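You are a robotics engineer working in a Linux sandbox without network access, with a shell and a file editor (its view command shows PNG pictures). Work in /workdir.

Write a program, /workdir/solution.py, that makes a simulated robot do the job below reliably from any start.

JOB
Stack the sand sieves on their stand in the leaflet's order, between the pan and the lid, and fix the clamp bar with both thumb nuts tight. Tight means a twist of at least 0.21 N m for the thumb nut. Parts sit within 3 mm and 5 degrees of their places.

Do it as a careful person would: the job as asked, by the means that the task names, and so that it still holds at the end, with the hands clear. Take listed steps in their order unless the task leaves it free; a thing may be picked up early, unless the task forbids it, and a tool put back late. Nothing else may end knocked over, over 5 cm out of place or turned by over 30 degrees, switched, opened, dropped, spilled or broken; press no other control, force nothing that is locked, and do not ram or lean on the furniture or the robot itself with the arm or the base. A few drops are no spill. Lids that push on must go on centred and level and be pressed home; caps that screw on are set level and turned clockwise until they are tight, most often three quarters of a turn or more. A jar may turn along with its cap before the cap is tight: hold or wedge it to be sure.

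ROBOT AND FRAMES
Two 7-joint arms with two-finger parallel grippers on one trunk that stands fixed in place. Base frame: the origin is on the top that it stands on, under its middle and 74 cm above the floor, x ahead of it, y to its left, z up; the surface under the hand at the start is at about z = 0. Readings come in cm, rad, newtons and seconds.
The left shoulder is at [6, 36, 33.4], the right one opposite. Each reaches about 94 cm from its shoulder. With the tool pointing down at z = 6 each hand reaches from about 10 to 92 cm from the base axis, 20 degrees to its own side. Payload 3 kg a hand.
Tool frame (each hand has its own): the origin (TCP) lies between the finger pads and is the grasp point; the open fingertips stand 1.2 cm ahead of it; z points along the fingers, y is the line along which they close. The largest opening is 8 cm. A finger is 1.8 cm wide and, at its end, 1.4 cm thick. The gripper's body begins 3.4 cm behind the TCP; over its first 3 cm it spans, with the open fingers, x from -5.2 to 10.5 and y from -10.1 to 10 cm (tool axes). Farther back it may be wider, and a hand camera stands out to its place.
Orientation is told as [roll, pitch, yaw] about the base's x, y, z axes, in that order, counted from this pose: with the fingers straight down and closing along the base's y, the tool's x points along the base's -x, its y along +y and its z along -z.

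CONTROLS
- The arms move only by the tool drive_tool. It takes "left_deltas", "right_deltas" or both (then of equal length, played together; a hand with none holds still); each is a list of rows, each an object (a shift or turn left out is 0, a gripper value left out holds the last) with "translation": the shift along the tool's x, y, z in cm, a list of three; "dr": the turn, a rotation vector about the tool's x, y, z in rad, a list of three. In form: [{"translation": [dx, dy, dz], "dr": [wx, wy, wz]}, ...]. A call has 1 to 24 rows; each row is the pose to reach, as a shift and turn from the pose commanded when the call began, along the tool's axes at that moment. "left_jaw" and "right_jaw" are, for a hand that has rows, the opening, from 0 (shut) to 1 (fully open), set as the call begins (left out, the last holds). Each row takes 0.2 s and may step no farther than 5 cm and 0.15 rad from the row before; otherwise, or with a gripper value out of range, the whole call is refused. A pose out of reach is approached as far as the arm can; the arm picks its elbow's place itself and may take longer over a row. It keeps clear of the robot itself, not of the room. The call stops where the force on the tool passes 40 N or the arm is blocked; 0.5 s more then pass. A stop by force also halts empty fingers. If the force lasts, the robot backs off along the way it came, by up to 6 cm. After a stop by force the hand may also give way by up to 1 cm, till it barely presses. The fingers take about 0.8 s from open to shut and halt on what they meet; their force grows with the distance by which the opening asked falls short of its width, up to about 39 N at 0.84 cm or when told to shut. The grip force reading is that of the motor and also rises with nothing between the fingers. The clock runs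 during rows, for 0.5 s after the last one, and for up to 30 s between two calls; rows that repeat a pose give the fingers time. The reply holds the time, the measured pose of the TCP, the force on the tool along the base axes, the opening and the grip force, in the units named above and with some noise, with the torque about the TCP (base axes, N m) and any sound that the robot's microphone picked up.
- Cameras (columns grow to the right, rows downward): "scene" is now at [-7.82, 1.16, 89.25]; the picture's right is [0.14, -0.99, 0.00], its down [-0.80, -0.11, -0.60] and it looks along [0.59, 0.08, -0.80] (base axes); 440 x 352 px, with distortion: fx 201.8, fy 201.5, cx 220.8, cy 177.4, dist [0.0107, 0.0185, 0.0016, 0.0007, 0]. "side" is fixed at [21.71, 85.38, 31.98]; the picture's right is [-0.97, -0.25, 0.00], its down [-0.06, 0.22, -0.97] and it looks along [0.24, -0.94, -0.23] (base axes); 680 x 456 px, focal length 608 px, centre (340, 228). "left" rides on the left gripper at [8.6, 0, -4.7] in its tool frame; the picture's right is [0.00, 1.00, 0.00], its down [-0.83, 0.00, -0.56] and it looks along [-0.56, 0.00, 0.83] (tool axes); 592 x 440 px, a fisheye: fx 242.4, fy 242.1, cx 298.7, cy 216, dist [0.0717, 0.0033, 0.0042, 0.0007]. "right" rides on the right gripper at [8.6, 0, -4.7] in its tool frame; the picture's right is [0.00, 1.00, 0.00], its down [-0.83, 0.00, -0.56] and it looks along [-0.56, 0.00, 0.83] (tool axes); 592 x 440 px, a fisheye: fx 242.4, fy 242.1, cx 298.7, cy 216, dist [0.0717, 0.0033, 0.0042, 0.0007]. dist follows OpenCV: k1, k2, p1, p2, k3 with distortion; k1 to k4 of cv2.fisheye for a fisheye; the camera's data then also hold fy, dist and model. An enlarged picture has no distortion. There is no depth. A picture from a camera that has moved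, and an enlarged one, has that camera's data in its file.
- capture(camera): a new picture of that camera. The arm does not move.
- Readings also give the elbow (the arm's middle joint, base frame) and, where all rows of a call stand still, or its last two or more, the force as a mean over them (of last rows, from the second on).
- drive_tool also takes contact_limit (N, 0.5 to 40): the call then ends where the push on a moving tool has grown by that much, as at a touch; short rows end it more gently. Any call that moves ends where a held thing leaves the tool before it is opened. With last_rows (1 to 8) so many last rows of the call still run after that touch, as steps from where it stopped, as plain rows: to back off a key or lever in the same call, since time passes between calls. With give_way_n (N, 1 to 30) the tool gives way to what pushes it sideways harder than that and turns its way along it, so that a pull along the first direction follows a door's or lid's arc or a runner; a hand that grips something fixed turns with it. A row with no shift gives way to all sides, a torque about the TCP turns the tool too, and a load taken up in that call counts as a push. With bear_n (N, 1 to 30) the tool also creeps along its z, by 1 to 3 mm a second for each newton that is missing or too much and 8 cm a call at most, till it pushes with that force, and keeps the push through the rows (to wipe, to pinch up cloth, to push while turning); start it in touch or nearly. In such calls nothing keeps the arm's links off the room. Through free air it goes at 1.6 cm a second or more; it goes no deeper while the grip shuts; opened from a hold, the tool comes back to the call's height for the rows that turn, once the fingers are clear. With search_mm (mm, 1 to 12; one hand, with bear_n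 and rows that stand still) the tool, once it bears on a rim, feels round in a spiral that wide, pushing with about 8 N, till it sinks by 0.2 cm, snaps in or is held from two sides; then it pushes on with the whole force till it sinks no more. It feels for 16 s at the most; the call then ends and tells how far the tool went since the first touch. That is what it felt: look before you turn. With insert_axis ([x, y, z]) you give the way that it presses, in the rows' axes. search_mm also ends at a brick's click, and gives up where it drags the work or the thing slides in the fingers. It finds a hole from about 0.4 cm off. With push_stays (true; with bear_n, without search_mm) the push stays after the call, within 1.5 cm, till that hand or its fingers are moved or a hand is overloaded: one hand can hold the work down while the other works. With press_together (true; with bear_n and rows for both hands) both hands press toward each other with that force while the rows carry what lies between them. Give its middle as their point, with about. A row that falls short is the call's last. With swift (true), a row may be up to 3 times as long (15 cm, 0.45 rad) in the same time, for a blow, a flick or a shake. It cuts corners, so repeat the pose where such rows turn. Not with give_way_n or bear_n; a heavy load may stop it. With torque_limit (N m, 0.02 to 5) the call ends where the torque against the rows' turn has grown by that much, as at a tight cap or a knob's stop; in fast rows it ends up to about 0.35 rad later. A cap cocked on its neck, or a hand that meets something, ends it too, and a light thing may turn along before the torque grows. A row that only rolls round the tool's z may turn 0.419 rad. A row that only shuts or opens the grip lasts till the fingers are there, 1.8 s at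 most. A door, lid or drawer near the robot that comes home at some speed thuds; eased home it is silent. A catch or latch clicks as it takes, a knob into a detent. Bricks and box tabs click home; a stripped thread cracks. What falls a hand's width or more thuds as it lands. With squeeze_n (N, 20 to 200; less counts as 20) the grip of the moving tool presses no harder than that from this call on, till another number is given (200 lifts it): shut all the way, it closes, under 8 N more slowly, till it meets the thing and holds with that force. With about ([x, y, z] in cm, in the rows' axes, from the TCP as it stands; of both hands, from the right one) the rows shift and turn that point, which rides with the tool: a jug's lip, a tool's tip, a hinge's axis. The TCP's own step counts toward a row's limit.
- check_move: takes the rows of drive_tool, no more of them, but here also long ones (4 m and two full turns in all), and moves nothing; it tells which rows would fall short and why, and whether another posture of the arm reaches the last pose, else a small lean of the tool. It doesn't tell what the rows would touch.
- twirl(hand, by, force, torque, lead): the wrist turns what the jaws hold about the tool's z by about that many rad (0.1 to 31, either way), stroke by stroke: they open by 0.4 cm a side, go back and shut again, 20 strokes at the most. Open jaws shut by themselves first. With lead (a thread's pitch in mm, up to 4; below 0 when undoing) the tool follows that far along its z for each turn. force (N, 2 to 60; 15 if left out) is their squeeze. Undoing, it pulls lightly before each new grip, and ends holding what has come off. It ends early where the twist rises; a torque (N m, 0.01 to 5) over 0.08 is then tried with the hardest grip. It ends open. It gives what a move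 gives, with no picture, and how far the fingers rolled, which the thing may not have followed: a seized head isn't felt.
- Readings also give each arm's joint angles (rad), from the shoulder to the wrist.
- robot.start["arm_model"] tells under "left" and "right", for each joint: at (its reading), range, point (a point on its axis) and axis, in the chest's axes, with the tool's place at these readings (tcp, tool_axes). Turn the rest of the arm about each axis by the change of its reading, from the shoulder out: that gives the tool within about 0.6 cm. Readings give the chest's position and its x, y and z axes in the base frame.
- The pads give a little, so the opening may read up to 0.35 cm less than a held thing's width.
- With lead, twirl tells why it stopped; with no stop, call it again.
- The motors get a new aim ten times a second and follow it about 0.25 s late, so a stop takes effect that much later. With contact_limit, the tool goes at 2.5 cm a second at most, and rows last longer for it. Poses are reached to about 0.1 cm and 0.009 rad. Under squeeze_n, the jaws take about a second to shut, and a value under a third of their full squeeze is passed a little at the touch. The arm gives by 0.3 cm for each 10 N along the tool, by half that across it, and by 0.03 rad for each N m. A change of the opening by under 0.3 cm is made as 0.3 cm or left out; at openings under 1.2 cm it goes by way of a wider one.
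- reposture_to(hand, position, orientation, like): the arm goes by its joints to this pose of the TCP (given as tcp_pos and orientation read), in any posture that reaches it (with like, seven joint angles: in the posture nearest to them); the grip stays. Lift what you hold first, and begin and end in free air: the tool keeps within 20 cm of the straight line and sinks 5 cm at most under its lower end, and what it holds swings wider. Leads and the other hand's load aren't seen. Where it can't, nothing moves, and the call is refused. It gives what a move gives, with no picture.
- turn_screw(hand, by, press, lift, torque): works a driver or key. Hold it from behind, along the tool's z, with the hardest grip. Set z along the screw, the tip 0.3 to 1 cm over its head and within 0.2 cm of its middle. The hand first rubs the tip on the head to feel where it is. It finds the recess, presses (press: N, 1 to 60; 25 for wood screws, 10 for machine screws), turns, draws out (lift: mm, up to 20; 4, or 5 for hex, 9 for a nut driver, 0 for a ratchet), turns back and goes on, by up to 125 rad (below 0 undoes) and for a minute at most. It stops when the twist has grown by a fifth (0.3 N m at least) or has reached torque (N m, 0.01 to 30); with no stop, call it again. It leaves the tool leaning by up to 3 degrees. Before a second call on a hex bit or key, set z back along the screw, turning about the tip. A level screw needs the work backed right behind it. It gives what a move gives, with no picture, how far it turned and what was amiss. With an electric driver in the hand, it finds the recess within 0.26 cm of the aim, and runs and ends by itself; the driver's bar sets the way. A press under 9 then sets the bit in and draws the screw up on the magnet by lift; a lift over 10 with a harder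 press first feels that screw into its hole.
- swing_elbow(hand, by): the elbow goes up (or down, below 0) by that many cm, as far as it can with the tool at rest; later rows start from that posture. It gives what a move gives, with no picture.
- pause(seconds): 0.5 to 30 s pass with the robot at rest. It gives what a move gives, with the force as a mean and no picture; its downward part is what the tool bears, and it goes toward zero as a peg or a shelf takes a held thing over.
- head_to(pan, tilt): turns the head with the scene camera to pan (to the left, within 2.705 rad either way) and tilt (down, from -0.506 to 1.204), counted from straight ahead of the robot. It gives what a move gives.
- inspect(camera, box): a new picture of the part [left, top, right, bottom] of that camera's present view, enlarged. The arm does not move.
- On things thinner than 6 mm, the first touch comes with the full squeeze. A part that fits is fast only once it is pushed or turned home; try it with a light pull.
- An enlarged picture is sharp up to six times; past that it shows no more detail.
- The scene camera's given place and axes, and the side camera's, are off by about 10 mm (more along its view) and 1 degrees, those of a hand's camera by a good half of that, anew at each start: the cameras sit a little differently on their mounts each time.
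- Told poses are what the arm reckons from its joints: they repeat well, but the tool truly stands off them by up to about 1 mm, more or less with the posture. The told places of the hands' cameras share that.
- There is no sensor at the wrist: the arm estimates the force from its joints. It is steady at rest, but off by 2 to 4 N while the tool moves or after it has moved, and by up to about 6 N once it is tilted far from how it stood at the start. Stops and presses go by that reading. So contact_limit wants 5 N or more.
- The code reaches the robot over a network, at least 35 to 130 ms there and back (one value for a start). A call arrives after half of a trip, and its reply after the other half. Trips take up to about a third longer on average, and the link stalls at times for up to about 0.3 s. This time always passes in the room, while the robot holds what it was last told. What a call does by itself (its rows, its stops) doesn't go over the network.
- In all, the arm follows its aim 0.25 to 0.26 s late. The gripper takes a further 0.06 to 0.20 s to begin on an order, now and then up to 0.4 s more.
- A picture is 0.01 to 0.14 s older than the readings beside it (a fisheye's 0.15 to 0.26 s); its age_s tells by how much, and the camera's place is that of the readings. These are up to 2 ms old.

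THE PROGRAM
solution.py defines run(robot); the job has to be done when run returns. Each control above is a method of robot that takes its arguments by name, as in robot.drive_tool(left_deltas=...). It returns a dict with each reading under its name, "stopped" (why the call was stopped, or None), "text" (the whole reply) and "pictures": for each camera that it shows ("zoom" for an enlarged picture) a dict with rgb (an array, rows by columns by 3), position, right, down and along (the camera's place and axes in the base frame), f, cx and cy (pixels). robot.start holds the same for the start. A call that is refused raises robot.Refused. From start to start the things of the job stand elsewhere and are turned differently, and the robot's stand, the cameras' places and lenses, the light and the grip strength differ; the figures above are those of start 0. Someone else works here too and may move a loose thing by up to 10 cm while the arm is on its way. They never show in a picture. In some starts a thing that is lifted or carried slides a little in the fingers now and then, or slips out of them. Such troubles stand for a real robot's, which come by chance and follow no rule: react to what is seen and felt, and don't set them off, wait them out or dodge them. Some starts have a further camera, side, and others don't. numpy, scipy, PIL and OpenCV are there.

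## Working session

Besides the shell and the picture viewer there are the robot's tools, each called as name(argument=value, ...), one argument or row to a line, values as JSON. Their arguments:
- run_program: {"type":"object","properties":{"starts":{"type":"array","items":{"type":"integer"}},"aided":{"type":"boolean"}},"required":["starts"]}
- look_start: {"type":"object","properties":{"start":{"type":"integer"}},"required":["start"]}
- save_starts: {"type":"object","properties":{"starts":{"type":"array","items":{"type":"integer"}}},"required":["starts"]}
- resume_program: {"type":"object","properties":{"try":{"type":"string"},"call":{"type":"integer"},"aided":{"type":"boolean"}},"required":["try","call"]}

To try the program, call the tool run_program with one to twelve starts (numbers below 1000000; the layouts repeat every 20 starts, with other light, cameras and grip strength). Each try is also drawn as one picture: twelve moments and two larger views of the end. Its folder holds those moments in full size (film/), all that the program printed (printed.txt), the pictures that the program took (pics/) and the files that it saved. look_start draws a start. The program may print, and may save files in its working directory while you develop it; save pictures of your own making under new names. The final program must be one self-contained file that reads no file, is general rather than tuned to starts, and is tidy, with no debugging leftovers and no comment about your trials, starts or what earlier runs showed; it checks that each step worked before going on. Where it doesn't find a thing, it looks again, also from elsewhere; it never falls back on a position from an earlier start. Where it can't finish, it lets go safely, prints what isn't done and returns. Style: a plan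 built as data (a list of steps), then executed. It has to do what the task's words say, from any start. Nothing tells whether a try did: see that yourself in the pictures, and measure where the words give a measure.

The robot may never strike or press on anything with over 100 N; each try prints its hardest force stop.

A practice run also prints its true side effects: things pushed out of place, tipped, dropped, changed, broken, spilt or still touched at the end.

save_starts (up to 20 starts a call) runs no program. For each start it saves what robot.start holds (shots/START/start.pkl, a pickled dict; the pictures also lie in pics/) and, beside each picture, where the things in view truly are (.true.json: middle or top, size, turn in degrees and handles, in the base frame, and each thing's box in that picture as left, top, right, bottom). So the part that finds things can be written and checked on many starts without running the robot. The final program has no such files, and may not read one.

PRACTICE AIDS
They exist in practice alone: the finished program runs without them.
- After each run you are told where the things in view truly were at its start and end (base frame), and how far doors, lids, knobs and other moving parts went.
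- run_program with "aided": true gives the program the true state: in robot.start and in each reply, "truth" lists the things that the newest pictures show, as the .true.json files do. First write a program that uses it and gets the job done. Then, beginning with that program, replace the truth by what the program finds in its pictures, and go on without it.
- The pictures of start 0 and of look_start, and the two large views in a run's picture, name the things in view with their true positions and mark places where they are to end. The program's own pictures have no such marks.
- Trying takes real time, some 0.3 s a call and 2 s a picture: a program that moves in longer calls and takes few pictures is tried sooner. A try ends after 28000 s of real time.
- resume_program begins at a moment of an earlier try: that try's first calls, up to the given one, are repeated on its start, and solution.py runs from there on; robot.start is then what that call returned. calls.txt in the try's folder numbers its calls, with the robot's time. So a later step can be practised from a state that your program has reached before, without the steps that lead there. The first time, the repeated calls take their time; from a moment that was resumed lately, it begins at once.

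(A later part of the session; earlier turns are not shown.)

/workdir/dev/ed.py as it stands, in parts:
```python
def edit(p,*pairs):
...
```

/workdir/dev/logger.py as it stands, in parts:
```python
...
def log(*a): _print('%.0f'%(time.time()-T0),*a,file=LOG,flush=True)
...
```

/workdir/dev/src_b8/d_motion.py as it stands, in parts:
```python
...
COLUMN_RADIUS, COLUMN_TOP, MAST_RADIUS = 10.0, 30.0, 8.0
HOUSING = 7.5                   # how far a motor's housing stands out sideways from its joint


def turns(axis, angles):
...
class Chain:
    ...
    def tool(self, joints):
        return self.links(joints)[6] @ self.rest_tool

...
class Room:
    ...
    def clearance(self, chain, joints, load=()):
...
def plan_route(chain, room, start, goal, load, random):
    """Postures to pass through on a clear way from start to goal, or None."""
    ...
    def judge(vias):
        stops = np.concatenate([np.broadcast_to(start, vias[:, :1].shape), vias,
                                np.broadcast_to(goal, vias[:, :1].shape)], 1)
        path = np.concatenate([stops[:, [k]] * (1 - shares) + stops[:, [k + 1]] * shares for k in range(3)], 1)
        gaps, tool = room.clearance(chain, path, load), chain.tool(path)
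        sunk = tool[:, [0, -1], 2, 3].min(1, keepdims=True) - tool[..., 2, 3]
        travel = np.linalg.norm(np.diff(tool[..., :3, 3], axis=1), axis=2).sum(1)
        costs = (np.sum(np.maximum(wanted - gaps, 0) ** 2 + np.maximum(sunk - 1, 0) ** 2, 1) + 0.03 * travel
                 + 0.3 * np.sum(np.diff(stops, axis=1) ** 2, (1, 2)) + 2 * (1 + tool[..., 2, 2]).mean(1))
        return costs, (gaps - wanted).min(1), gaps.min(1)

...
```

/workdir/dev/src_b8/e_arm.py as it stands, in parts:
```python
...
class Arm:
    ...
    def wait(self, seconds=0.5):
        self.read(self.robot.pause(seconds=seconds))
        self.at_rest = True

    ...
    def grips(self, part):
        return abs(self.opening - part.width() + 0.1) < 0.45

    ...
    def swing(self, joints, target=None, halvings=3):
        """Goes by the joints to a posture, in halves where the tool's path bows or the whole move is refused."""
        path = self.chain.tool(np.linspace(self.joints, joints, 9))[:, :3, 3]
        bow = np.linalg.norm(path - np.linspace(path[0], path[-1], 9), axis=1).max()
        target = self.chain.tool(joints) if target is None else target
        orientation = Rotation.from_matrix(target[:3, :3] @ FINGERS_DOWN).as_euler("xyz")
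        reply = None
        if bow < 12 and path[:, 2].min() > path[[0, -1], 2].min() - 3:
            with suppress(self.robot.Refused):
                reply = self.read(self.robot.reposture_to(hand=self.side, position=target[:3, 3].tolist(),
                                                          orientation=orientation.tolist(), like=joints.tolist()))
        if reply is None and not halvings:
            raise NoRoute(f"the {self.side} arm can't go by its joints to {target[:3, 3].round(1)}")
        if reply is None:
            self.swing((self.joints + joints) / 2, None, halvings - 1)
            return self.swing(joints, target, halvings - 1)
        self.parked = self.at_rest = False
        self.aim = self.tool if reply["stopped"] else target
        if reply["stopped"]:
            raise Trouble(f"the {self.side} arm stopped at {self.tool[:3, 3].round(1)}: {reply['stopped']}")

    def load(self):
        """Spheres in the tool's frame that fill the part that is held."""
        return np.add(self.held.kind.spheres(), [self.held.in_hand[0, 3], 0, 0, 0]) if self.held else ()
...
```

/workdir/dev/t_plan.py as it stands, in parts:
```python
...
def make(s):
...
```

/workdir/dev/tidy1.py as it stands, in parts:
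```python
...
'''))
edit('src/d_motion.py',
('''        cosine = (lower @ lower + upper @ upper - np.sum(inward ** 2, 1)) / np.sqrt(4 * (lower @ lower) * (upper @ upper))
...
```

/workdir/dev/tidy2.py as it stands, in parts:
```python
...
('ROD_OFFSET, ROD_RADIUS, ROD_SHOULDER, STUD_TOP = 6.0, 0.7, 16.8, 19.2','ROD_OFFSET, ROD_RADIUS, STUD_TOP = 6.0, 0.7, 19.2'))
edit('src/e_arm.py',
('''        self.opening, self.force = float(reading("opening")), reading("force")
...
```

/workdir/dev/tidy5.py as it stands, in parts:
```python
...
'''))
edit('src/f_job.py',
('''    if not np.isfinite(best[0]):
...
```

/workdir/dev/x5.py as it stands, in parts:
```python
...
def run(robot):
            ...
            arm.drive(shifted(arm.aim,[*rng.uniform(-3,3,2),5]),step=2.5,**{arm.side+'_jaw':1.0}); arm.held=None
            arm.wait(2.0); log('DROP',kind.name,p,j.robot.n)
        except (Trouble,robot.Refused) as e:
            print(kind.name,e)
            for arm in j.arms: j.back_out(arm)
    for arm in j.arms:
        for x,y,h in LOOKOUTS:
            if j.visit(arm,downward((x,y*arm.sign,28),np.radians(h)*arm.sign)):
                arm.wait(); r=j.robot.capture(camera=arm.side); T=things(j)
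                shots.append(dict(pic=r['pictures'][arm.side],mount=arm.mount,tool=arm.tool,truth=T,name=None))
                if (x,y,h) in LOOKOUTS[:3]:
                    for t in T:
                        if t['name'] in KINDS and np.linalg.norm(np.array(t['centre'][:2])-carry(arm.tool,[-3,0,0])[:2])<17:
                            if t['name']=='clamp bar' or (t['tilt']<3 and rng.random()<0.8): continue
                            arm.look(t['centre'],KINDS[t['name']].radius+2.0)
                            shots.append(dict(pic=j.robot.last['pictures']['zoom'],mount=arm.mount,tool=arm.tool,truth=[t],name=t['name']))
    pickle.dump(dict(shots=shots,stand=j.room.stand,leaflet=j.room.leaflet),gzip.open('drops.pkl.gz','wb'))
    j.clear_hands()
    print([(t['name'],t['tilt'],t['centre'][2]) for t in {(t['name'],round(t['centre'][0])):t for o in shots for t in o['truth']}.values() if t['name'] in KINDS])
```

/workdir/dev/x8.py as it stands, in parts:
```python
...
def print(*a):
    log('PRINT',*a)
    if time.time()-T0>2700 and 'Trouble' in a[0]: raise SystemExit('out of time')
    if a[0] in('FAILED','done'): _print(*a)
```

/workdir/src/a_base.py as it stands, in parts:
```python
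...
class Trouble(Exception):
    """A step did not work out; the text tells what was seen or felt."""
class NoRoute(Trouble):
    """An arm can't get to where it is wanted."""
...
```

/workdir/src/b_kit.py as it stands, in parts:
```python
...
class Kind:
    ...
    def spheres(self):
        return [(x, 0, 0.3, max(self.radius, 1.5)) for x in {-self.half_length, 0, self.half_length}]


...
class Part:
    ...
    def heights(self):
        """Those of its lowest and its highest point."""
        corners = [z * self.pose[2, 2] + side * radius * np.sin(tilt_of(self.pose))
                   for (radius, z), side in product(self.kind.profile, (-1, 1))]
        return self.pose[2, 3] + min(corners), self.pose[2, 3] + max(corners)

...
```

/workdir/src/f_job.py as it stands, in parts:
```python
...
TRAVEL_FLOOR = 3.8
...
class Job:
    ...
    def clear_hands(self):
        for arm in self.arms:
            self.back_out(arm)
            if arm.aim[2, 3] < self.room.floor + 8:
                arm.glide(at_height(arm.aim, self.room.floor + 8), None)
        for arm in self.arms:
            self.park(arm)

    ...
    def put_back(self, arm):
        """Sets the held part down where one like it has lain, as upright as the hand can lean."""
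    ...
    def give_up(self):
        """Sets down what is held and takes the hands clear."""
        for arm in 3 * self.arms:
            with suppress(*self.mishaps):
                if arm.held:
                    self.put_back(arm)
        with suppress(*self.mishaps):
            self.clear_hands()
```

View /workdir/runs/041_start29/film.png

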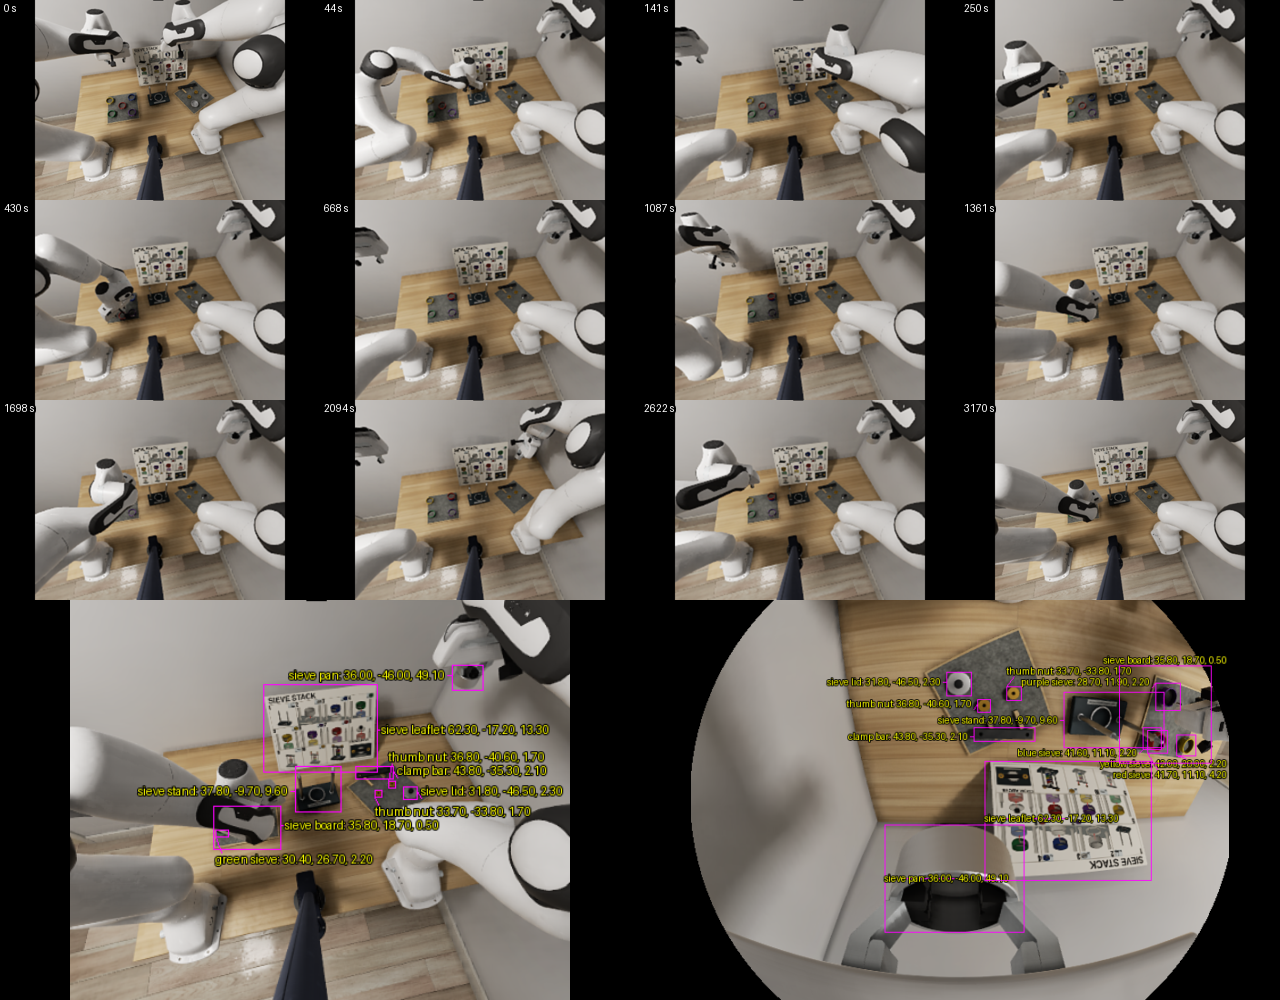

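View /workdir/runs/041_start31/film.png

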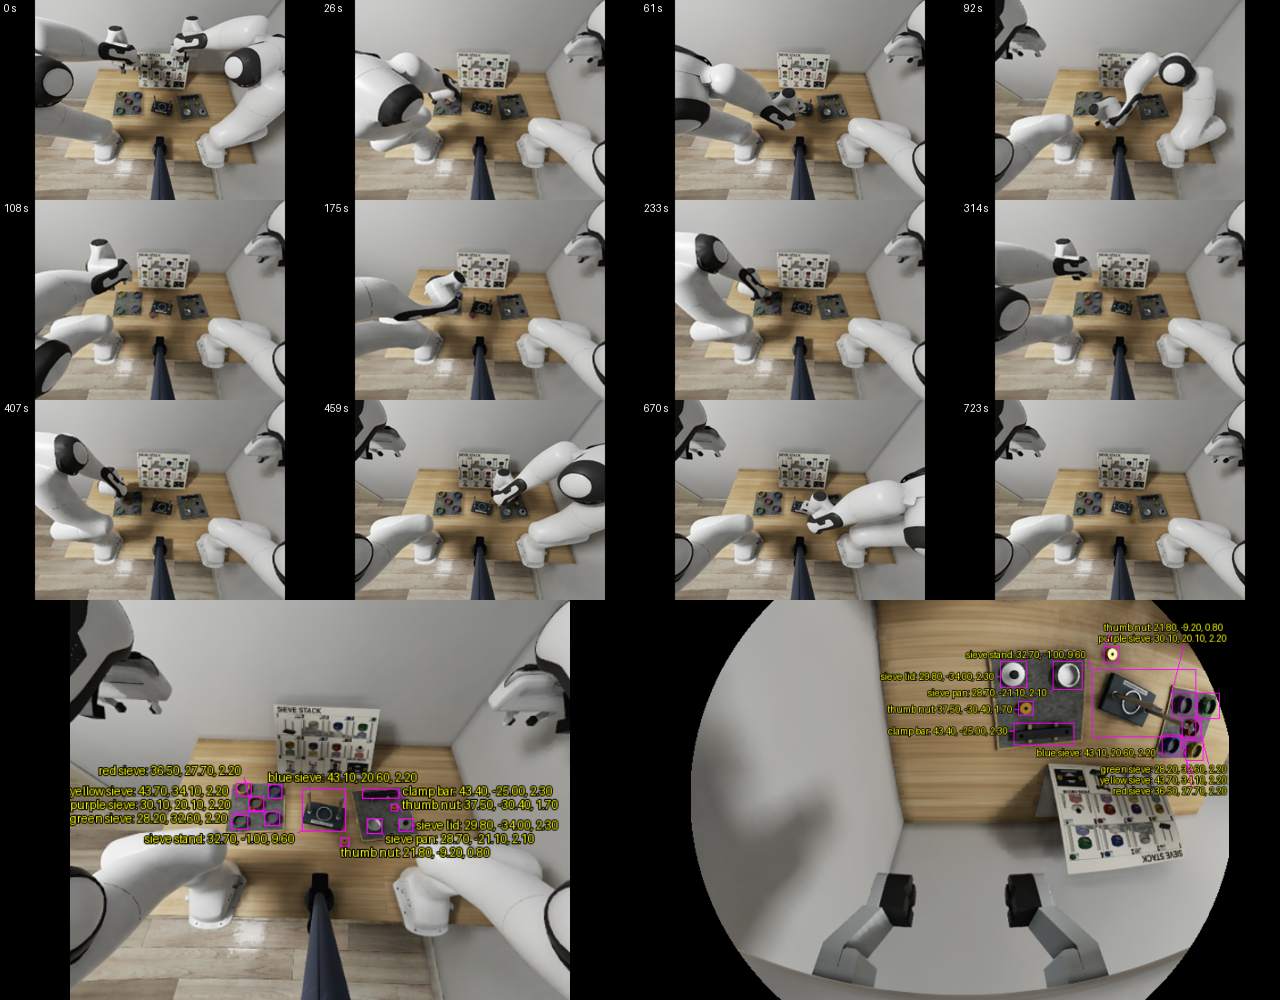

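```bash
cd /workdir; cat > dev/t_like.py <<'E'
import glob,re,ast,numpy as np
D=[];R=0;N=0
for f in sorted(glob.glob('runs/0[34]*/log.txt')):
    if int(f[5:8])<34: continue
    for l in open(f):
        if 'reposture_to' not in l: continue
        N+=1
        m=re.search(r"'like': (\[.*?\])",l); like=np.array(ast.literal_eval(m.group(1)))
        pos=re.search(r"'position': (\[.*?\])",l).group(1)
        if 'REFUSED' in l: R+=1; print('REF',f[5:16],l.split()[1],'left' in l[:60],pos,like,l.split('REFUSED')[1][:60].strip()); continue
        q=np.array(re.search(r" q\[(.*?)\]",l).group(1).split(),float)
        d=np.abs(q-like).max(); D.append((d,f[5:16],l.split()[1],'left' in l[:60],pos,like,q))
d=np.array([x[0] for x in D]); print(N,R,[(t,int((d>t).sum())) for t in (.1,.2,.3,.5,1,2)])
for x in D:
    if x[0]>0.4: print(*x)
z=np.array([ast.literal_eval(x[4]) for x in D]); print(np.percentile(z,[0,0.1,1,50,99,99.9,100],axis=0))
E
python3 dev/t_like.py | cut -c1-230 | tail -80
```

```text
REF 038_start29 507 False [36.72, -40.78, 7.7] [ 1.27 -0.44 -1.75  2.88 -1.2   0.47 -0.73] it found no way there; nothing moved
REF 038_start29 508 False [36.72, -40.78, 7.7] [ 1.27 -0.44 -1.75  2.88 -1.2   0.47 -0.73] it found no way there; nothing moved
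REF 038_start29 509 False [36.72, -40.78, 7.7] [ 1.27 -0.44 -1.75  2.88 -1.2   0.47 -0.73] it found no way there; nothing moved
REF 038_start29 509 False [36.72, -40.78, 7.7] [ 1.27 -0.44 -1.75  2.88 -1.2   0.47 -0.73] it found no way there; nothing moved
REF 038_start29 509 False [38.65, -40.27, 9.61] [ 1.2  -0.41 -1.6   2.87 -1.09  0.47 -0.76] it found no way there; nothing moved
REF 038_start29 510 False [38.65, -40.27, 9.61] [ 1.2  -0.41 -1.6   2.87 -1.09  0.47 -0.76] it found no way there; nothing moved
REF 038_start29 511 False [38.65, -40.27, 9.61] [ 1.2  -0.41 -1.6   2.87 -1.09  0.47 -0.76] it found no way there; nothing moved
REF 038_start29 511 False [36.72, -40.78, 7.7] [ 1.27 -0.44 -1.75  2.88 -1.2   0.47 -0.73] it found no way there; nothing moved
REF 038_start29 511 False [38.0, -40.55, 9.01] [ 1.22 -0.4  -1.64  2.88 -1.1   0.45 -0.77] it found no way there; nothing moved
REF 038_start29 511 False [38.57, -40.37, 9.6] [ 1.2  -0.38 -1.59  2.87 -1.05  0.44 -0.8 ] it found no way there; nothing moved
REF 038_start29 512 False [38.57, -40.37, 9.6] [ 1.2  -0.38 -1.59  2.87 -1.05  0.44 -0.8 ] it found no way there; nothing moved
REF 038_start29 602 False [32.48, -34.6, 10.79] [ 0.66 -0.1  -1.08  2.95 -2.04 -0.11 -2.5 ] it found no way there; nothing moved
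REF 038_start29 602 False [37.86, -36.28, 12.47] [ 0.71 -0.27 -0.98  2.96 -1.67  0.28 -2.52] it found no way there; nothing moved
REF 038_start29 602 False [38.45, -37.13, 13.54] [ 0.73 -0.36 -0.93  2.97 -1.48  0.47 -2.52] it found no way there; nothing moved
REF 038_start29 602 False [38.21, -37.45, 14.05] [ 0.74 -0.41 -0.9   2.97 -1.38  0.57 -2.53] it found no way there; nothing moved
REF 038_start29 615 False [46.13, -10.85, 27.18] [ 1.01 -0.29 -0.47  2.65 -1.22  0.42 -2.78] it found no way there; nothing moved
REF 038_start30 195 True [37.54, 3.35, 28.73] [ 0.94 -0.37 -0.22  2.74 -1.08  0.28 -1.47] it found no way there; nothing moved
REF 038_start30 267 True [36.15, 18.59, 12.98] [-0.15 -0.09  0.98  2.84  1.78 -0.01 -1.18] it found no way there; nothing moved
REF 038_start30 307 True [39.09, 8.17, 23.59] [ 1.07 -0.32 -0.51  2.81 -0.92  0.21 -0.19] it found no way there; nothing moved
REF 038_start30 343 False [37.72, -9.52, 21.89] [ 0.15 -0.35  0.72  2.8   1.61  0.25 -0.28] it found no way there; nothing moved
REF 038_start30 420 False [35.56, -11.99, 14.98] [ 2.09 -0.16 -1.63  2.61  0.53  0.87 -2.12] it found no way there; nothing moved
REF 038_start31 90 False [30.16, -22.26, 11.71] [ 0.89 -0.14 -0.78  2.94 -2.11 -0.06  0.13] it found no way there; nothing moved
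REF 038_start31 105 False [42.42, -14.58, 22.59] [ 0.97 -0.32 -0.47  2.76 -0.67  0.47 -0.  ] it found no way there; nothing moved
REF 038_start31 185 True [43.75, 6.7, 26.67] [-0.06 -0.33  0.8   2.66  0.68  0.33 -0.75] it found no way there; nothing moved
REF 038_start31 295 True [40.32, 11.08, 25.67] [ 0.89 -0.4  -0.31  2.8  -0.87  0.4   1.61] it found no way there; nothing moved
REF 038_start33 107 False [38.85, -15.89, 23.23] [-0.12 -0.62  0.8   2.94 -0.98  0.24 -0.36] it found no way there; nothing moved
REF 038_start33 108 False [38.85, -15.89, 23.23] [-0.12 -0.62  0.8   2.94 -0.98  0.24 -0.36] it found no way there; nothing moved
REF 038_start33 108 False [39.84, -17.11, 21.43] [-0.3  -0.55  0.82  2.92 -1.22  0.06 -0.17] it found no way there; nothing moved
REF 038_start33 108 False [39.81, -17.94, 20.46] [-0.39 -0.52  0.83  2.91 -1.34 -0.02 -0.07] it found no way there; nothing moved
REF 038_start33 252 True [38.55, 14.05, 16.77] [-0.39 -0.37  1.18  2.81  1.7   0.36 -3.42] it found no way there; nothing moved
REF 038_start33 463 False [35.32, -13.25, 26.68] [ 0.11 -0.64  0.5   2.85  0.93  0.79  1.57] it found no way there; nothing moved
REF 038_start33 601 False [40.78, -2.17, 24.86] [ 1.71 -0.29 -1.03  2.6  -1.78  0.33 -0.24] it found no way there; nothing moved
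REF 041_start22 34 True [35.28, 21.18, 17.81] [ 0.08 -0.29  0.71  2.81  2.49 -0.09 -0.62] it found no way there; nothing moved
REF 041_start22 36 True [29.62, 2.64, 31.14] [ 0.41 -0.72  0.66  2.86  1.4   0.47 -0.28] it found no way there; nothing moved
REF 041_start22 145 True [43.55, 31.31, 13.13] [-0.5  -0.1   0.76  2.83  1.21  0.23 -0.16] it found no way there; nothing moved
REF 041_start22 146 True [43.55, 31.31, 13.13] [-0.5  -0.1   0.76  2.83  1.21  0.23 -0.16] it found no way there; nothing moved
REF 041_start22 252 False [52.34, -21.77, 18.86] [-0.74 -0.01  1.02  2.55  1.05  0.45  0.19] it found no way there; nothing moved
REF 041_start25 41 True [41.95, 22.62, 11.27] [-0.88  0.03  1.31  2.77  1.37  0.24 -0.74] it found no way there; nothing moved
REF 041_start25 281 False [35.03, -28.8, 9.79] [ 0.93  0.22 -0.95  2.66 -2.32 -0.36  0.77] it found no way there; nothing moved
REF 041_start25 452 False [44.11, -36.96, 11.45] [ 1.54  0.1  -1.48  2.74 -0.64  0.47  1.76] it found no way there; nothing moved
REF 041_start25 452 False [46.47, -32.89, 12.48] [ 1.44  0.21 -1.47  2.72 -1.46  0.01  1.76] it found no way there; nothing moved
REF 041_start27 178 True [38.27, 41.28, 11.44] [-0.75 -0.14  0.78  2.91  1.69  0.21 -0.37] it found no way there; nothing moved
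REF 041_start27 240 True [38.52, 29.95, 10.5] [-0.96 -0.24  1.33  2.9   0.68  0.37 -2.71] it found no way there; nothing moved
REF 041_start27 240 True [40.84, 35.84, 11.09] [-1.12  0.01  1.39  2.84  1.57 -0.02 -2.46] it found no way there; nothing moved
REF 041_start29 228 True [41.57, 11.18, 10.5] [ 0.12  0.15  0.45  2.62 -0.17  0.39 -0.17] it found no way there; nothing moved
REF 041_start29 228 True [45.41, 12.57, 12.04] [ 0.02  0.2   0.66  2.6   1.26 -0.03 -0.18] it found no way there; nothing moved
REF 041_start31 320 False [19.86, -27.41, 78.25] [ 0.28 -1.63  0.1   2.65  0.43  0.4  -1.56] it found no way there; nothing moved
7139 613 [(0.1, 278), (0.2, 85), (0.3, 47), (0.5, 20), (1, 5), (2, 3)]
0.77 035_start10 423 True [36.57, 24.4, 13.27] [ 0.77 -0.24 -0.51  2.96 -1.33  0.37 -0.95] [ 1.44  0.01 -1.13  2.88 -2.1  -0.23 -1.48]
0.42999999999999994 035_start10 426 True [34.8, 20.36, 11.96] [ 0.99 -0.15 -0.71  2.92 -1.62  0.19 -1.7 ] [ 1.42  0.   -1.11  2.88 -2.04 -0.17 -1.51]
0.5299999999999999 035_start10 432 True [32.65, 20.07, 12.01] [ 0.88 -0.17 -0.64  2.97 -1.62  0.1  -1.67] [ 1.41 -0.   -1.11  2.88 -2.03 -0.17 -1.52]
0.6100000000000001 035_start10 435 True [34.65, 20.12, 11.67] [ 0.94 -0.12 -0.69  2.94 -1.43  0.11 -1.62] [ 1.41 -0.   -1.1   2.87 -2.04 -0.17 -1.48]
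0.8199999999999998 035_start10 436 True [36.08, 16.64, 11.32] [ 1.09 -0.04 -0.72  2.89 -1.06  0.07 -1.67] [ 1.41 -0.01 -1.09  2.88 -1.88 -0.13 -1.52]
0.59 036_start1/ 116 False [39.13, -12.52, 21.46] [ 1.28 -0.41 -0.78  2.82 -1.27  0.43  0.01] [ 1.26 -0.35 -0.87  2.84 -1.26  0.3  -0.58]
0.72 036_start13 18 False [25.01, -23.85, 10.5] [-1.23 -0.4   1.54  2.85 -2.19 -0.5   0.11] [-0.88 -0.54  1.22  2.83 -1.47 -0.11  0.03]
0.49 036_start13 529 False [30.37, -2.8, 27.05] [ 0.5  -0.52  0.5   2.83  0.95  0.46 -0.7 ] [ 0.28 -0.45  0.62  2.78  0.88  0.46 -0.21]
0.52 036_start15 22 False [30.45, -26.25, 12.76] [ 1.01 -0.01 -0.95  2.75 -2.59 -0.35 -0.2 ] [ 0.49 -0.01 -0.44  2.75 -2.57 -0.35 -0.21]
0.95 036_start7/ 265 True [29.15, 10.62, 41.64] [-0.24  0.36  0.61  2.35  1.16  2.53 -2.13] [ 0.69  0.32 -0.34  2.31  1.19  2.78 -2.28]
0.71 036_start7/ 283 False [26.91, 10.23, 24.0] [-0.06  0.01  1.21  2.32 -0.01  0.82 -1.17] [ 0.64  0.    0.5   2.33 -0.    0.81 -1.18]
0.7000000000000001 036_start7/ 530 False [27.04, 10.18, 24.0] [-0.21  0.01  1.36  2.32 -0.01  0.82 -0.67] [ 0.48  0.    0.66  2.32 -0.01  0.82 -0.67]
1.5099999999999998 036_start7/ 811 False [27.9, -6.58, 36.99] [-0.14  0.27  0.51  2.46  1.26  2.27 -1.2 ] [-1.65 -0.59  1.97  2.41  1.45  2.85 -1.36]
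0.42000000000000004 036_start9/ 78 True [42.3, 4.48, 19.66] [ 0.91  0.01 -0.19  2.45  0.    0.68  0.71] [0.49 0.01 0.22 2.45 0.   0.68 0.71]
0.5000000000000001 036_start9/ 419 True [34.81, -9.76, 30.0] [ 1.11  0.01 -0.1   2.14  0.    0.99  1.05] [ 0.61  0.01  0.4   2.14 -0.    0.99  1.06]
0.63 037_start10 586 False [27.8, -9.46, 42.16] [-0.22  0.4   0.66  2.42  1.27  2.57  1.31] [0.41 0.33 0.03 2.4  1.32 2.77 1.23]
0.41000000000000003 038_start25 142 True [40.64, 12.61, 14.73] [ 0.61 -0.02 -0.02  2.66  0.13  0.52  0.91] [ 0.2  -0.03  0.39  2.66  0.15  0.52  0.9 ]
0.71 038_start27 67 False [26.96, 10.22, 24.0] [-0.31  0.01  1.45  2.32 -0.02  0.82 -3.13] [ 0.4   0.    0.75  2.32 -0.    0.82 -3.14]
0.42 038_start29 157 False [32.11, -37.52, 10.81] [ 0.14  0.02 -0.49  2.78 -2.54 -0.24 -3.27] [-0.27  0.01 -0.07  2.78 -2.56 -0.24 -3.24]
3.3200000000000003 041_start31 321 False [32.71, -15.75, 63.98] [ 0.26 -1.28  0.32  2.73  0.47  0.39 -1.71] [ 0.21 -0.91  0.2   2.18 -2.85 -0.57  1.48]
2.7800000000000002 041_start31 322 False [20.82, -13.6, 83.52] [ 0.25 -1.27  0.15  2.42 -1.21 -0.09 -0.04] [ 0.62 -0.99  0.51  2.24  1.57 -0.58 -2.79]
3.24 041_start31 323 False [19.86, -27.41, 78.25] [ 0.28 -1.63  0.1   2.65  0.43  0.4  -1.56] [-2.86 -1.45  0.04  2.66 -2.81  2.6  -1.02]
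0.75 041_start31 326 False [20.89, -56.16, 37.55] [-0.82 -1.05  0.3   2.84 -0.41  1.4  -0.79] [-1.47 -1.2   0.2   2.78 -1.16  1.78 -0.85]
0.8800000000000001 041_start31 329 False [14.0, -53.35, 50.64] [-0.49 -1.03  0.12  2.55 -0.68  2.04 -0.56] [-1.37 -1.2   0.18  2.77 -1.12  1.81 -0.83]
1.33 041_start31 332 False [21.07, -33.77, 51.23] [ 0.13 -0.94  0.13  2.34 -0.13  2.17 -0.32] [-1.2  -1.2   0.17  2.73 -1.01  1.85 -0.75]
[[-32.97   -56.16     7.1   ]
 [ -5.126  -46.612    7.7   ]
 [ 18.46   -46.       7.7   ]
 [ 36.55    -0.37    24.    ]
 [ 53.84    46.      50.3825]
 [ 58.9885  46.     115.748 ]
 [ 60.51    55.29   126.42  ]]
```

```bash
cd /workdir; cat >> dev/t_like.py <<'E'
print('-----')
for x in D:
    p=ast.literal_eval(x[4])
    if p[2]>60 or p[0]<14: print(*x)
E
python3 dev/t_like.py | sed -n '/-----/,$p' | cut -c1-200; ls runs/039_start20 runs/040_start52; head -c 1500 runs/040_start52/calls.txt
```

```text
-----
0.06 035_start14 802 True [39.96, -8.67, 76.37] [-0.34  0.84  2.03  1.15 -0.25  1.5   1.17] [-0.37  0.81  2.    1.16 -0.19  1.49  1.14]
0.07000000000000006 035_start6/ 374 True [13.51, -8.04, 24.0] [-0.13  1.53  1.85  2.4  -1.34  1.73 -0.85] [-0.15  1.46  1.83  2.4  -1.3   1.66 -0.86]
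0.010000000000000009 035_start8/ 586 True [13.89, 41.5, 47.75] [-0.61 -1.06 -0.18  2.49  0.14  2.28 -0.46] [-0.6  -1.06 -0.18  2.49  0.14  2.28 -0.45]
0.09999999999999987 036_start15 491 True [43.76, 41.98, 82.55] [-1.43 -0.61  0.37  1.49  1.14  1.9   0.67] [-1.33 -0.59  0.35  1.49  1.07  1.85  0.69]
0.11999999999999988 036_start15 492 True [32.87, 35.07, 86.26] [-2.43 -0.39  0.06  0.17  1.72  2.68  1.53] [-2.4  -0.39  0.15  0.18  1.6   2.68  1.52]
0.09000000000000008 036_start15 493 True [6.11, 22.88, 87.2] [-2.53 -0.43 -1.32  0.27  0.97  2.83  0.47] [-2.53 -0.44 -1.23  0.28  0.89  2.82  0.48]
0.10000000000000009 036_start15 494 True [32.96, 10.84, 69.91] [-2.66 -0.46 -2.79  0.37  0.33  2.99 -0.59] [-2.7  -0.46 -2.69  0.38  0.29  2.98 -0.56]
0.050000000000000266 036_start15 499 True [32.38, -6.88, 90.97] [-2.72  0.38 -2.77  1.43  0.44  0.9  -1.27] [-2.67  0.37 -2.8   1.43  0.41  0.9  -1.25]
0.19000000000000006 036_start15 500 True [-16.71, 30.88, 120.38] [-2.71  0.39 -2.79  0.17  0.68  1.   -0.83] [-2.66  0.38 -2.66  0.18  0.49  0.99 -0.81]
0.09000000000000008 036_start15 501 True [-26.37, 40.41, 100.99] [-1.27 -0.2  -1.43  0.28  0.15  1.85  0.  ] [-1.18 -0.21 -1.45  0.25  0.09  1.85  0.01]
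0.25 036_start15 502 True [-11.47, 46.49, 85.51] [ 0.13 -0.78 -0.21  0.38 -0.19  2.71  0.82] [ 0.04 -0.74 -0.46  0.35  0.04  2.72  0.72]
0.020000000000000004 036_start15 503 True [19.01, 49.83, 81.91] [-0.05 -0.75 -0.29  1.33 -0.02  2.15  0.24] [-0.07 -0.75 -0.28  1.33 -0.01  2.15  0.24]
0.030000000000000027 036_start5/ 410 True [13.37, 10.8, 10.22] [-0.65  0.19  1.53  2.86 -2.56 -0.07 -1.49] [-0.64  0.2   1.53  2.85 -2.58 -0.07 -1.46]
0.020000000000000018 036_start5/ 413 True [13.63, 8.83, 11.45] [-0.65  0.24  1.54  2.82 -2.57 -0.09 -1.45] [-0.67  0.24  1.55  2.82 -2.58 -0.09 -1.44]
0.010000000000000009 036_start5/ 414 True [12.39, 9.16, 10.9] [-0.68  0.32  1.54  2.87 -2.55 -0.01 -1.51] [-0.68  0.32  1.55  2.87 -2.54 -0.01 -1.52]
0.029999999999999805 036_start5/ 462 True [13.65, 10.76, 10.4] [ 2.41 -0.29 -1.63  2.89 -2.49 -0.03 -1.61] [ 2.4  -0.28 -1.63  2.9  -2.47 -0.02 -1.64]
0.030000000000000027 036_start5/ 466 True [13.01, 9.56, 10.71] [ 2.46 -0.36 -1.67  2.88 -2.51 -0.   -1.64] [ 2.45 -0.36 -1.67  2.89 -2.49  0.01 -1.67]
0.050000000000000044 036_start5/ 516 True [13.82, 8.31, 9.15] [-0.59  0.52  1.29  2.87 -2.52  0.14 -1.85] [-0.58  0.51  1.3   2.87 -2.55  0.13 -1.8 ]
0.04999999999999982 036_start5/ 560 True [13.99, 10.14, 12.98] [ 2.5  -0.2  -1.71  2.78 -2.52 -0.29 -1.37] [ 2.5  -0.19 -1.73  2.79 -2.48 -0.29 -1.42]
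0.17999999999999994 036_start5/ 561 True [12.36, 10.38, 11.29] [ 2.5  -0.25 -1.62  2.83 -2.64 -0.13 -1.28] [ 2.46 -0.25 -1.63  2.86 -2.51 -0.13 -1.46]
0.09000000000000008 036_start5/ 562 True [11.94, 10.45, 10.96] [ 2.47 -0.27 -1.6   2.86 -2.58 -0.09 -1.38] [ 2.46 -0.27 -1.62  2.87 -2.52 -0.09 -1.47]
0.009999999999999953 036_start5/ 564 True [11.86, 11.25, 13.89] [ 2.52 -0.29 -1.71  2.77 -2.68 -0.36 -1.1 ] [ 2.52 -0.28 -1.71  2.77 -2.68 -0.36 -1.1 ]
0.039999999999999813 036_start5/ 565 True [11.33, 10.61, 11.81] [ 2.51 -0.3  -1.61  2.82 -2.74 -0.17 -1.12] [ 2.5  -0.3  -1.61  2.83 -2.72 -0.16 -1.16]
0.010000000000000231 036_start5/ 566 True [11.25, 10.41, 11.42] [ 2.5  -0.31 -1.59  2.84 -2.74 -0.11 -1.16] [ 2.49 -0.31 -1.59  2.85 -2.73 -0.11 -1.17]
0.009999999999999787 036_start5/ 615 True [13.85, 9.93, 9.26] [ 2.53 -0.47 -1.9   2.89 -2.42  0.05 -1.98] [ 2.53 -0.47 -1.9   2.89 -2.41  0.05 -1.98]
0.020000000000000018 036_start9/ 444 True [59.83, 38.98, 81.41] [-1.15 -0.6   0.78  1.68  0.09  0.76 -0.9 ] [-1.17 -0.61  0.79  1.67  0.09  0.76 -0.91]
0.020000000000000018 036_start9/ 445 True [33.75, 32.57, 123.0] [-1.87 -0.36  0.88  0.55 -0.38  0.39 -1.61] [-1.85 -0.36  0.87  0.56 -0.4   0.39 -1.61]
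0.28 036_start9/ 446 True [6.27, 42.27, 125.8] [-2.08 -0.3   0.06  0.47  0.22  0.66 -1.8 ] [-1.86 -0.29  0.07  0.45 -0.06  0.66 -1.73]
0.35 036_start9/ 447 True [-7.1, 30.9, 123.19] [-2.31 -0.24 -0.75  0.37  0.84  0.92 -1.99] [-2.09 -0.28 -0.64  0.37  0.49  0.89 -1.94]
0.08000000000000007 036_start9/ 448 True [-0.23, 25.95, 117.89] [-2.76 -0.12 -2.36  0.17  2.08  1.45 -2.37] [-2.75 -0.13 -2.29  0.16  2.    1.44 -2.36]
0.010000000000000009 036_start9/ 449 True [10.45, -7.82, 107.92] [-2.75 -0.06 -2.38  0.74  1.52  1.28 -2.16] [-2.75 -0.07 -2.38  0.73  1.52  1.28 -2.16]
0.020000000000000018 036_start9/ 450 True [25.24, -23.77, 79.96] [-2.76  0.01 -2.47  1.32  1.05  1.12 -1.96] [-2.78  0.01 -2.45  1.32  1.06  1.11 -1.97]
0.08000000000000007 036_start9/ 454 True [33.15, -16.27, 90.93] [-2.61  0.15 -2.71  1.33  0.66  0.67 -1.74] [-2.53  0.14 -2.77  1.33  0.64  0.67 -1.72]
0.15999999999999992 036_start9/ 455 True [-1.34, 33.13, 126.42] [-2.41  0.15 -2.79  0.17  1.22  0.55 -1.9 ] [-2.32  0.14 -2.73  0.17  1.06  0.55 -1.89]
0.05999999999999983 036_start9/ 456 True [-3.34, 34.64, 120.93] [-1.23 -0.26 -1.38  0.17  1.43  1.21 -1.99] [-1.22 -0.26 -1.33  0.17  1.37  1.2  -1.98]
0.020000000000000018 036_start9/ 457 True [-1.36, 16.15, 113.81] [-0.68 -0.46 -0.68  0.17  1.58  1.54 -2.03] [-0.68 -0.46 -0.66  0.17  1.57  1.54 -2.04]
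0.030000000000000027 036_start9/ 458 True [-32.97, 8.4, 93.92] [-0.14 -0.65 -0.03  0.17  1.8   1.87 -2.08] [-0.14 -0.65 -0.01  0.17  1.77  1.87 -2.08]
0.05 036_start9/ 459 True [19.02, 19.01, 97.3] [-0.07 -0.72  0.01  1.26  0.9   1.74 -1.02] [-0.02 -0.72  0.01  1.26  0.87  1.72 -1.01]
0.010000000000000009 036_start9/ 615 True [10.52, 22.54, 46.59] [ 0.   -1.04  0.09  2.65  0.64  2.43  0.3 ] [-0.01 -1.04  0.1   2.64  0.64  2.43  0.29]
0.010000000000000009 041_start31 96 True [12.01, 14.67, 14.33] [ 0.44 -0.29  0.54  2.93  0.69  1.18  0.3 ] [ 0.45 -0.29  0.54  2.93  0.69  1.18  0.3 ]
3.3200000000000003 041_start31 321 False [32.71, -15.75, 63.98] [ 0.26 -1.28  0.32  2.73  0.47  0.39 -1.71] [ 0.21 -0.91  0.2   2.18 -2.85 -0.57  1.48]
2.7800000000000002 041_start31 322 False [20.82, -13.6, 83.52] [ 0.25 -1.27  0.15  2.42 -1.21 -0.09 -0.04] [ 0.62 -0.99  0.51  2.24  1.57 -0.58 -2.79]
3.24 041_start31 323 False [19.86, -27.41, 78.25] [ 0.28 -1.63  0.1   2.65  0.43  0.4  -1.56] [-2.86 -1.45  0.04  2.66 -2.81  2.6  -1.02]
0.020000000000000018 041_start31 324 False [-7.45, -29.08, 74.23] [-2.18 -1.31  0.12  2.72 -2.01  2.2  -0.94] [-2.2  -1.31  0.13  2.72 -2.    2.19 -0.94]
0.0 041_start31 325 False [-8.03, -54.65, 55.69] [-1.5  -1.18  0.21  2.78 -1.21  1.8  -0.87] [-1.5  -1.18  0.21  2.78 -1.21  1.8  -0.87]
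0.009999999999999995 041_start31 333 False [19.48, -43.79, 61.04] [ 0.11 -0.88  0.04  2.11 -0.52  2.36 -0.33] [ 0.12 -0.88  0.04  2.11 -0.52  2.36 -0.33]
runs/039_start20:
calls.txt
film
film.png
pics
printed.txt
solution.py

runs/040_start52:
calls.txt
film
film.png
pics
printed.txt
solution.py
1 0.8 s drive_tool
2 2.9 s reposture_to
3 5.1 s reposture_to
4 7.5 s reposture_to
5 8.6 s pause
6 8.6 s capture
7 13.5 s inspect
8 15.0 s reposture_to
9 16.1 s pause
10 16.2 s capture
11 16.8 s inspect
12 19.9 s reposture_to
13 22.9 s reposture_to
14 24.1 s pause
15 24.1 s inspect
16 24.7 s inspect
17 25.7 s inspect
18 29.3 s reposture_to
19 30.4 s pause
20 30.5 s inspect
21 30.9 s inspect
22 32.0 s inspect
23 34.5 s reposture_to
24 35.6 s pause
25 35.8 s inspect
26 36.2 s inspect
27 37.1 s inspect
28 39.3 s reposture_to
29 40.4 s pause
30 40.5 s inspect
31 40.9 s inspect
32 41.7 s inspect
33 45.0 s reposture_to
34 46.1 s pause
35 46.2 s inspect
36 46.6 s inspect
37 47.6 s inspect
38 55.5 s reposture_to
39 56.6 s pause
40 56.7 s inspect
41 57.2 s inspect
42 58.1 s inspect
43 64.5 s reposture_to
44 68.2 s reposture_to
45 69.3 s pause
46 69.4 s inspect
47 69.9 s inspect
48 70.8 s inspect
49 74.1 s reposture_to
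50 75.2 s pause
51 75.3 s inspect
52 75.7 s inspect
53 76.5 s inspect
54 78.9 s reposture_to
55 80.0 s pause
56 80.1 s inspect
57 80.6 s inspect
58 81.4 s inspect
59 83.6 s reposture_to
60 84.7 s pause
61 84.8 s inspect
62 85.3 s inspect
63 86.3 s inspect
64 90.0 s reposture_to
65 91.0 s pause
66 91.1 s inspect
67 91.7 s inspect
68 92.7 s inspect
69 100.7 s reposture_to
70 101.8 s pause
71 101.9 s inspect
72 102.4 s inspect
73 103.2 s inspect
74 109.6 s reposture_to
75 110.7 s pause
76 110.8 s capture
77 111.0 s inspect
78 111.5 s inspect
79 111.7 s inspect
80 112.0 s ins
```

```bash
cd /workdir; cp -r src dev/src_b9; cat dev/ed.py; cat dev/t_plan.py | head -60; cat dev/build.sh; ls runs/038_start31
```

```text
def edit(p,*pairs):
    s=open(p).read()
    for a,b in pairs:
        if isinstance(a,tuple):
            i=s.index(a[0]); k=s.index(a[1],i); s=s[:i]+b+s[k:]; continue
        assert s.count(a)==1,(p,a,s.count(a))
        s=s.replace(a,b)
    open(p,'w').write(s)
import sys; sys.path.insert(0,'dev')
from util import *
G=src(); globals().update(G)
def truth(s):
    T={}
    for f in glob.glob(f'shots/{s}/pics/*.true.json'):
        for t in json.load(open(f))['things']: T[(t['name'],tuple(t['centre']))]=t
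    return list(T.values())
class Fake:
    class Refused(Exception): pass
def make(s):
    r=Fake(); r.start=pickle.load(open(f'shots/{s}/start.pkl','rb')); j=Job(r); T=truth(s); N={t['name']:t for t in T}
    j.worst=99
    def patch(a):
        def swing(q,target=None):
            path=np.linspace(a.joints,q,15); c,rr=a.chain.spheres(path); j.worst=min(j.worst,(c[...,1]-rr).min()-j.room.right+WALL_MARGIN)
            a.joints=q; a.tool=a.aim=a.chain.tool(q); a.parked=False
        def glide(t,l=0):
            P=a.chain.postures(t); a.joints=P[np.linalg.norm(P-a.joints,axis=1).argmin()]; a.tool=a.aim=t
        a.swing=swing; a.glide=glide
    for a in j.arms: patch(a)
    j.truth=T
    j.true_stand=level(N['sieve stand']['centre'][:2]+[0],np.radians(N['sieve stand']['yaw']))
    j.true_leaflet=level(N['sieve leaflet']['centre'][:2]+[0],np.radians(N['sieve leaflet']['yaw']+90))@pose([-9.65,0,0])
    return j
KINDS={'sieve pan':PAN,'sieve lid':LID,'clamp bar':BAR,'thumb nut':NUT,**{k.name:k for k in SIEVES.values()}}
if __name__=='__main__':
  for s in map(int,sys.argv[1:]):
    t0=time.time(); j=make(s); j.clear_hands(); out=[]
    out.append('leaf'+''.join(str(int(j.visit(j.right,downward((40,y,36),np.pi)@pose(axes=turn([0,-0.6,0]))))) for y in(-6,-22,10)))
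    j.room.leaflet=j.true_leaflet; out.append('st%d'%j.visit(j.right,downward((38,-4,33),np.pi)))
    j.room.stand,j.room.floor=j.true_stand,TRAVEL_FLOOR; middle=j.true_stand[:3,3]
    j.stud_sides=(1,-1) if carry(np.linalg.inv(j.true_stand),j.right.chain.shoulder)[0]>0 else (-1,1)
    for arm in j.arms:
        inward=np.arctan2(*(arm.chain.shoulder-middle)[1::-1])
        out.append('cal'+''.join(str(int(j.visit(arm,downward(middle+turn(UP*inward)@[n,-a*arm.sign,z],inward+np.radians(h)*arm.sign)))) for h,n,a,z in CALIBRATION_VIEWS))
        out.append('look'+''.join(str(int(j.visit(arm,downward((x,y*arm.sign,28),np.radians(h)*arm.sign)))) for x,y,h in LOOKOUTS))
    for t in j.truth:
        K=KINDS.get(t['name'])
        if K: j.loose.append(Part(K,level(t['centre'][:2]+[K.lying_top],np.radians(t['yaw'])),K in SIEVES.values()))
    while j.wanted:
        K=j.wanted[0]
        try:
            arm,part,q,way=j.plan_grasp(K); j.follow(arm,q,way); j.back_out(arm); j.loose.remove(part)
            arm.held=part; part.in_hand=np.linalg.inv(way[-1])@part.pose; j.hover(arm,j.seat(),K); arm.held=None
            out.append(K.name[:3]+arm.side[0].upper()+('%.1f'%arm.chain.roll_room(arm.joints) if K is NUT else ''))
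        except Trouble as e: out.append('!!'+str(e)); arm.held=None
        j.wanted.pop(0)
        if K is not NUT: j.stack.append(K)
    print(s,'walls %.0f %.0f %.0f'%(j.room.right,j.room.left,j.room.front),*out,'wallgap %.1f'%j.worst,'%.0fs'%(time.time()-t0),flush=True)
#!/bin/bash
cd /workdir; cat src/*.py "$@" > solution.py; python3 -m py_compile solution.py && wc -l solution.py
calls.txt
film
film.png
log.txt
pics
printed.txt
snap_1.pkl.gz
snap_10.pkl.gz
snap_11.pkl.gz
snap_12.pkl.gz
snap_13.pkl.gz
snap_14.pkl.gz
snap_15.pkl.gz
snap_16.pkl.gz
snap_17.pkl.gz
snap_18.pkl.gz
snap_2.pkl.gz
snap_3.pkl.gz
snap_4.pkl.gz
snap_5.pkl.gz
snap_6.pkl.gz
snap_7.pkl.gz
snap_8.pkl.gz
snap_9.pkl.gz
solution.py
```

```bash
cd /workdir; cat > dev/t_route.py <<'E'
import sys; sys.path.insert(0,'dev')
from t_plan import *
j=make(11); j.clear_hands(); j.room.leaflet=j.true_leaflet; j.room.stand,j.room.floor=j.true_stand,TRAVEL_FLOOR
print(j.room.right,j.room.left,j.room.front,j.true_stand[:2,3])
a=j.right; q=np.array([0.25,-0.2,0.95,2.98,0.54,0.33,-2.12]); goal=j.parkings[a][0]
room=replace(j.room,other_arm=j.left.chain.spheres(j.left.joints))
print('start gap',room.clearance(a.chain,q[None]))
for qq in ([-1.47,-1.2,0.2,2.78,-1.16,1.78,-0.85],[-1.2,-1.2,0.17,2.73,-1.01,1.85,-0.75]):
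    qq=np.array(qq); c,r=a.chain.spheres(qq); print('hit gap',room.clearance(a.chain,qq[None]),'min y',(c[:,1]-r).min(),'elbow',c[2:4].round(1).tolist())
for seed in range(12):
    route=plan_route(a.chain,room,q,goal,(),np.random.default_rng(seed))
    print(seed,route and [a.chain.tool(v)[:3,3].round(0).tolist() for v in route])
E
OMP_NUM_THREADS=1 python3 dev/t_route.py
```

```text
-63.0 61.0 70.5 [32.7 -1. ]
start gap [0.56]
hit gap [-7.64] min y -63.93373955256068 elbow [[-0.4, -10.4, 53.4], [10.3, -8.5, 51.4]]
hit gap [-5.25] min y -63.8581883131359 elbow [[-7.2, -13.1, 53.3], [2.6, -8.5, 51.6]]
0 [[15.0, -27.0, 82.0], [33.0, -50.0, 57.0], [36.0, -46.0, 50.0]]
1 [[13.0, -27.0, 51.0], [31.0, -47.0, 67.0], [36.0, -46.0, 50.0]]
2 [[22.0, -31.0, 53.0], [21.0, -26.0, 46.0], [36.0, -46.0, 50.0]]
3 [[17.0, -30.0, 83.0], [28.0, -37.0, 58.0], [36.0, -46.0, 50.0]]
4 [[13.0, -22.0, 50.0], [22.0, -38.0, 48.0], [36.0, -46.0, 50.0]]
5 [[16.0, -26.0, 82.0], [39.0, -41.0, 62.0], [36.0, -46.0, 50.0]]
6 [[14.0, -24.0, 50.0], [29.0, -35.0, 50.0], [36.0, -46.0, 50.0]]
7 [[13.0, -29.0, 78.0], [31.0, -36.0, 55.0], [36.0, -46.0, 50.0]]
8 [[12.0, -29.0, 82.0], [31.0, -36.0, 65.0], [36.0, -46.0, 50.0]]
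9 [[16.0, -28.0, 81.0], [33.0, -42.0, 42.0], [36.0, -46.0, 50.0]]
10 [[15.0, -38.0, 81.0], [32.0, -31.0, 54.0], [36.0, -46.0, 50.0]]
11 [[13.0, -40.0, 86.0], [34.0, -46.0, 56.0], [36.0, -46.0, 50.0]]
```

```bash
cd /workdir; python3 - <<'E'
import sys; sys.path.insert(0,'dev')
from ed import edit
edit('src/d_motion.py',
("""HOUSING = 7.5                   # how far a motor's housing stands out sideways from its joint
""","""HOUSING = 7.5                   # how far a motor's housing stands out sideways from its joint
CEILING = 56.0                  # routes keep the tool under it
"""),
("""        sunk = tool[:, [0, -1], 2, 3].min(1, keepdims=True) - tool[..., 2, 3]
""","""        heights = tool[..., 2, 3]
        astray = heights - np.clip(heights, heights[:, [0, -1]].min(1, keepdims=True) - 1, CEILING)
"""),
("np.maximum(sunk - 1, 0) ** 2, 1)","astray ** 2, 1)"))
edit('src/e_arm.py',
("""            raise Trouble(f"the {self.side} arm stopped at {self.tool[:3, 3].round(1)}: {reply['stopped']}")
""","""            raise Trouble(f"the {self.side} arm stopped at {self.tool[:3, 3].round(1)}: {reply['stopped']}")
        if np.abs(self.joints - joints).max() > 1:
            raise NoRoute(f"the {self.side} arm came to {target[:3, 3].round(1)} in another posture")
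"""))
edit('src/f_job.py',
("""                if arm.held:
                    self.put_back(arm)
        with""","""                arm.wait()
                if arm.held and arm.grips(arm.held):
                    self.put_back(arm)
        with"""))
E
OMP_NUM_THREADS=1 python3 dev/t_route.py; awk 'length>120 {print FILENAME": "FNR": "length}' src/*.py
```

```text
-63.0 61.0 70.5 [32.7 -1. ]
start gap [0.56]
hit gap [-7.64] min y -63.93373955256068 elbow [[-0.4, -10.4, 53.4], [10.3, -8.5, 51.4]]
hit gap [-5.25] min y -63.8581883131359 elbow [[-7.2, -13.1, 53.3], [2.6, -8.5, 51.6]]
0 [[19.0, -31.0, 39.0], [33.0, -34.0, 48.0], [36.0, -46.0, 50.0]]
1 [[16.0, -19.0, 27.0], [29.0, -44.0, 44.0], [36.0, -46.0, 50.0]]
2 [[8.0, -14.0, 33.0], [40.0, -29.0, 52.0], [36.0, -46.0, 50.0]]
3 [[25.0, -26.0, 35.0], [41.0, -42.0, 42.0], [36.0, -46.0, 50.0]]
4 [[16.0, -11.0, 32.0], [32.0, -30.0, 41.0], [36.0, -46.0, 50.0]]
5 [[23.0, -24.0, 36.0], [28.0, -30.0, 36.0], [36.0, -46.0, 50.0]]
6 [[19.0, -29.0, 31.0], [36.0, -18.0, 36.0], [36.0, -46.0, 50.0]]
7 [[18.0, -33.0, 40.0], [38.0, -39.0, 43.0], [36.0, -46.0, 50.0]]
8 [[20.0, -29.0, 25.0], [43.0, -25.0, 30.0], [36.0, -46.0, 50.0]]
9 [[17.0, -27.0, 32.0], [30.0, -26.0, 40.0], [36.0, -46.0, 50.0]]
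10 [[21.0, -23.0, 29.0], [36.0, -39.0, 45.0], [36.0, -46.0, 50.0]]
11 [[16.0, -17.0, 32.0], [38.0, -29.0, 27.0], [36.0, -46.0, 50.0]]
src/f_job.py: 346: 121
src/f_job.py: 375: 121
```

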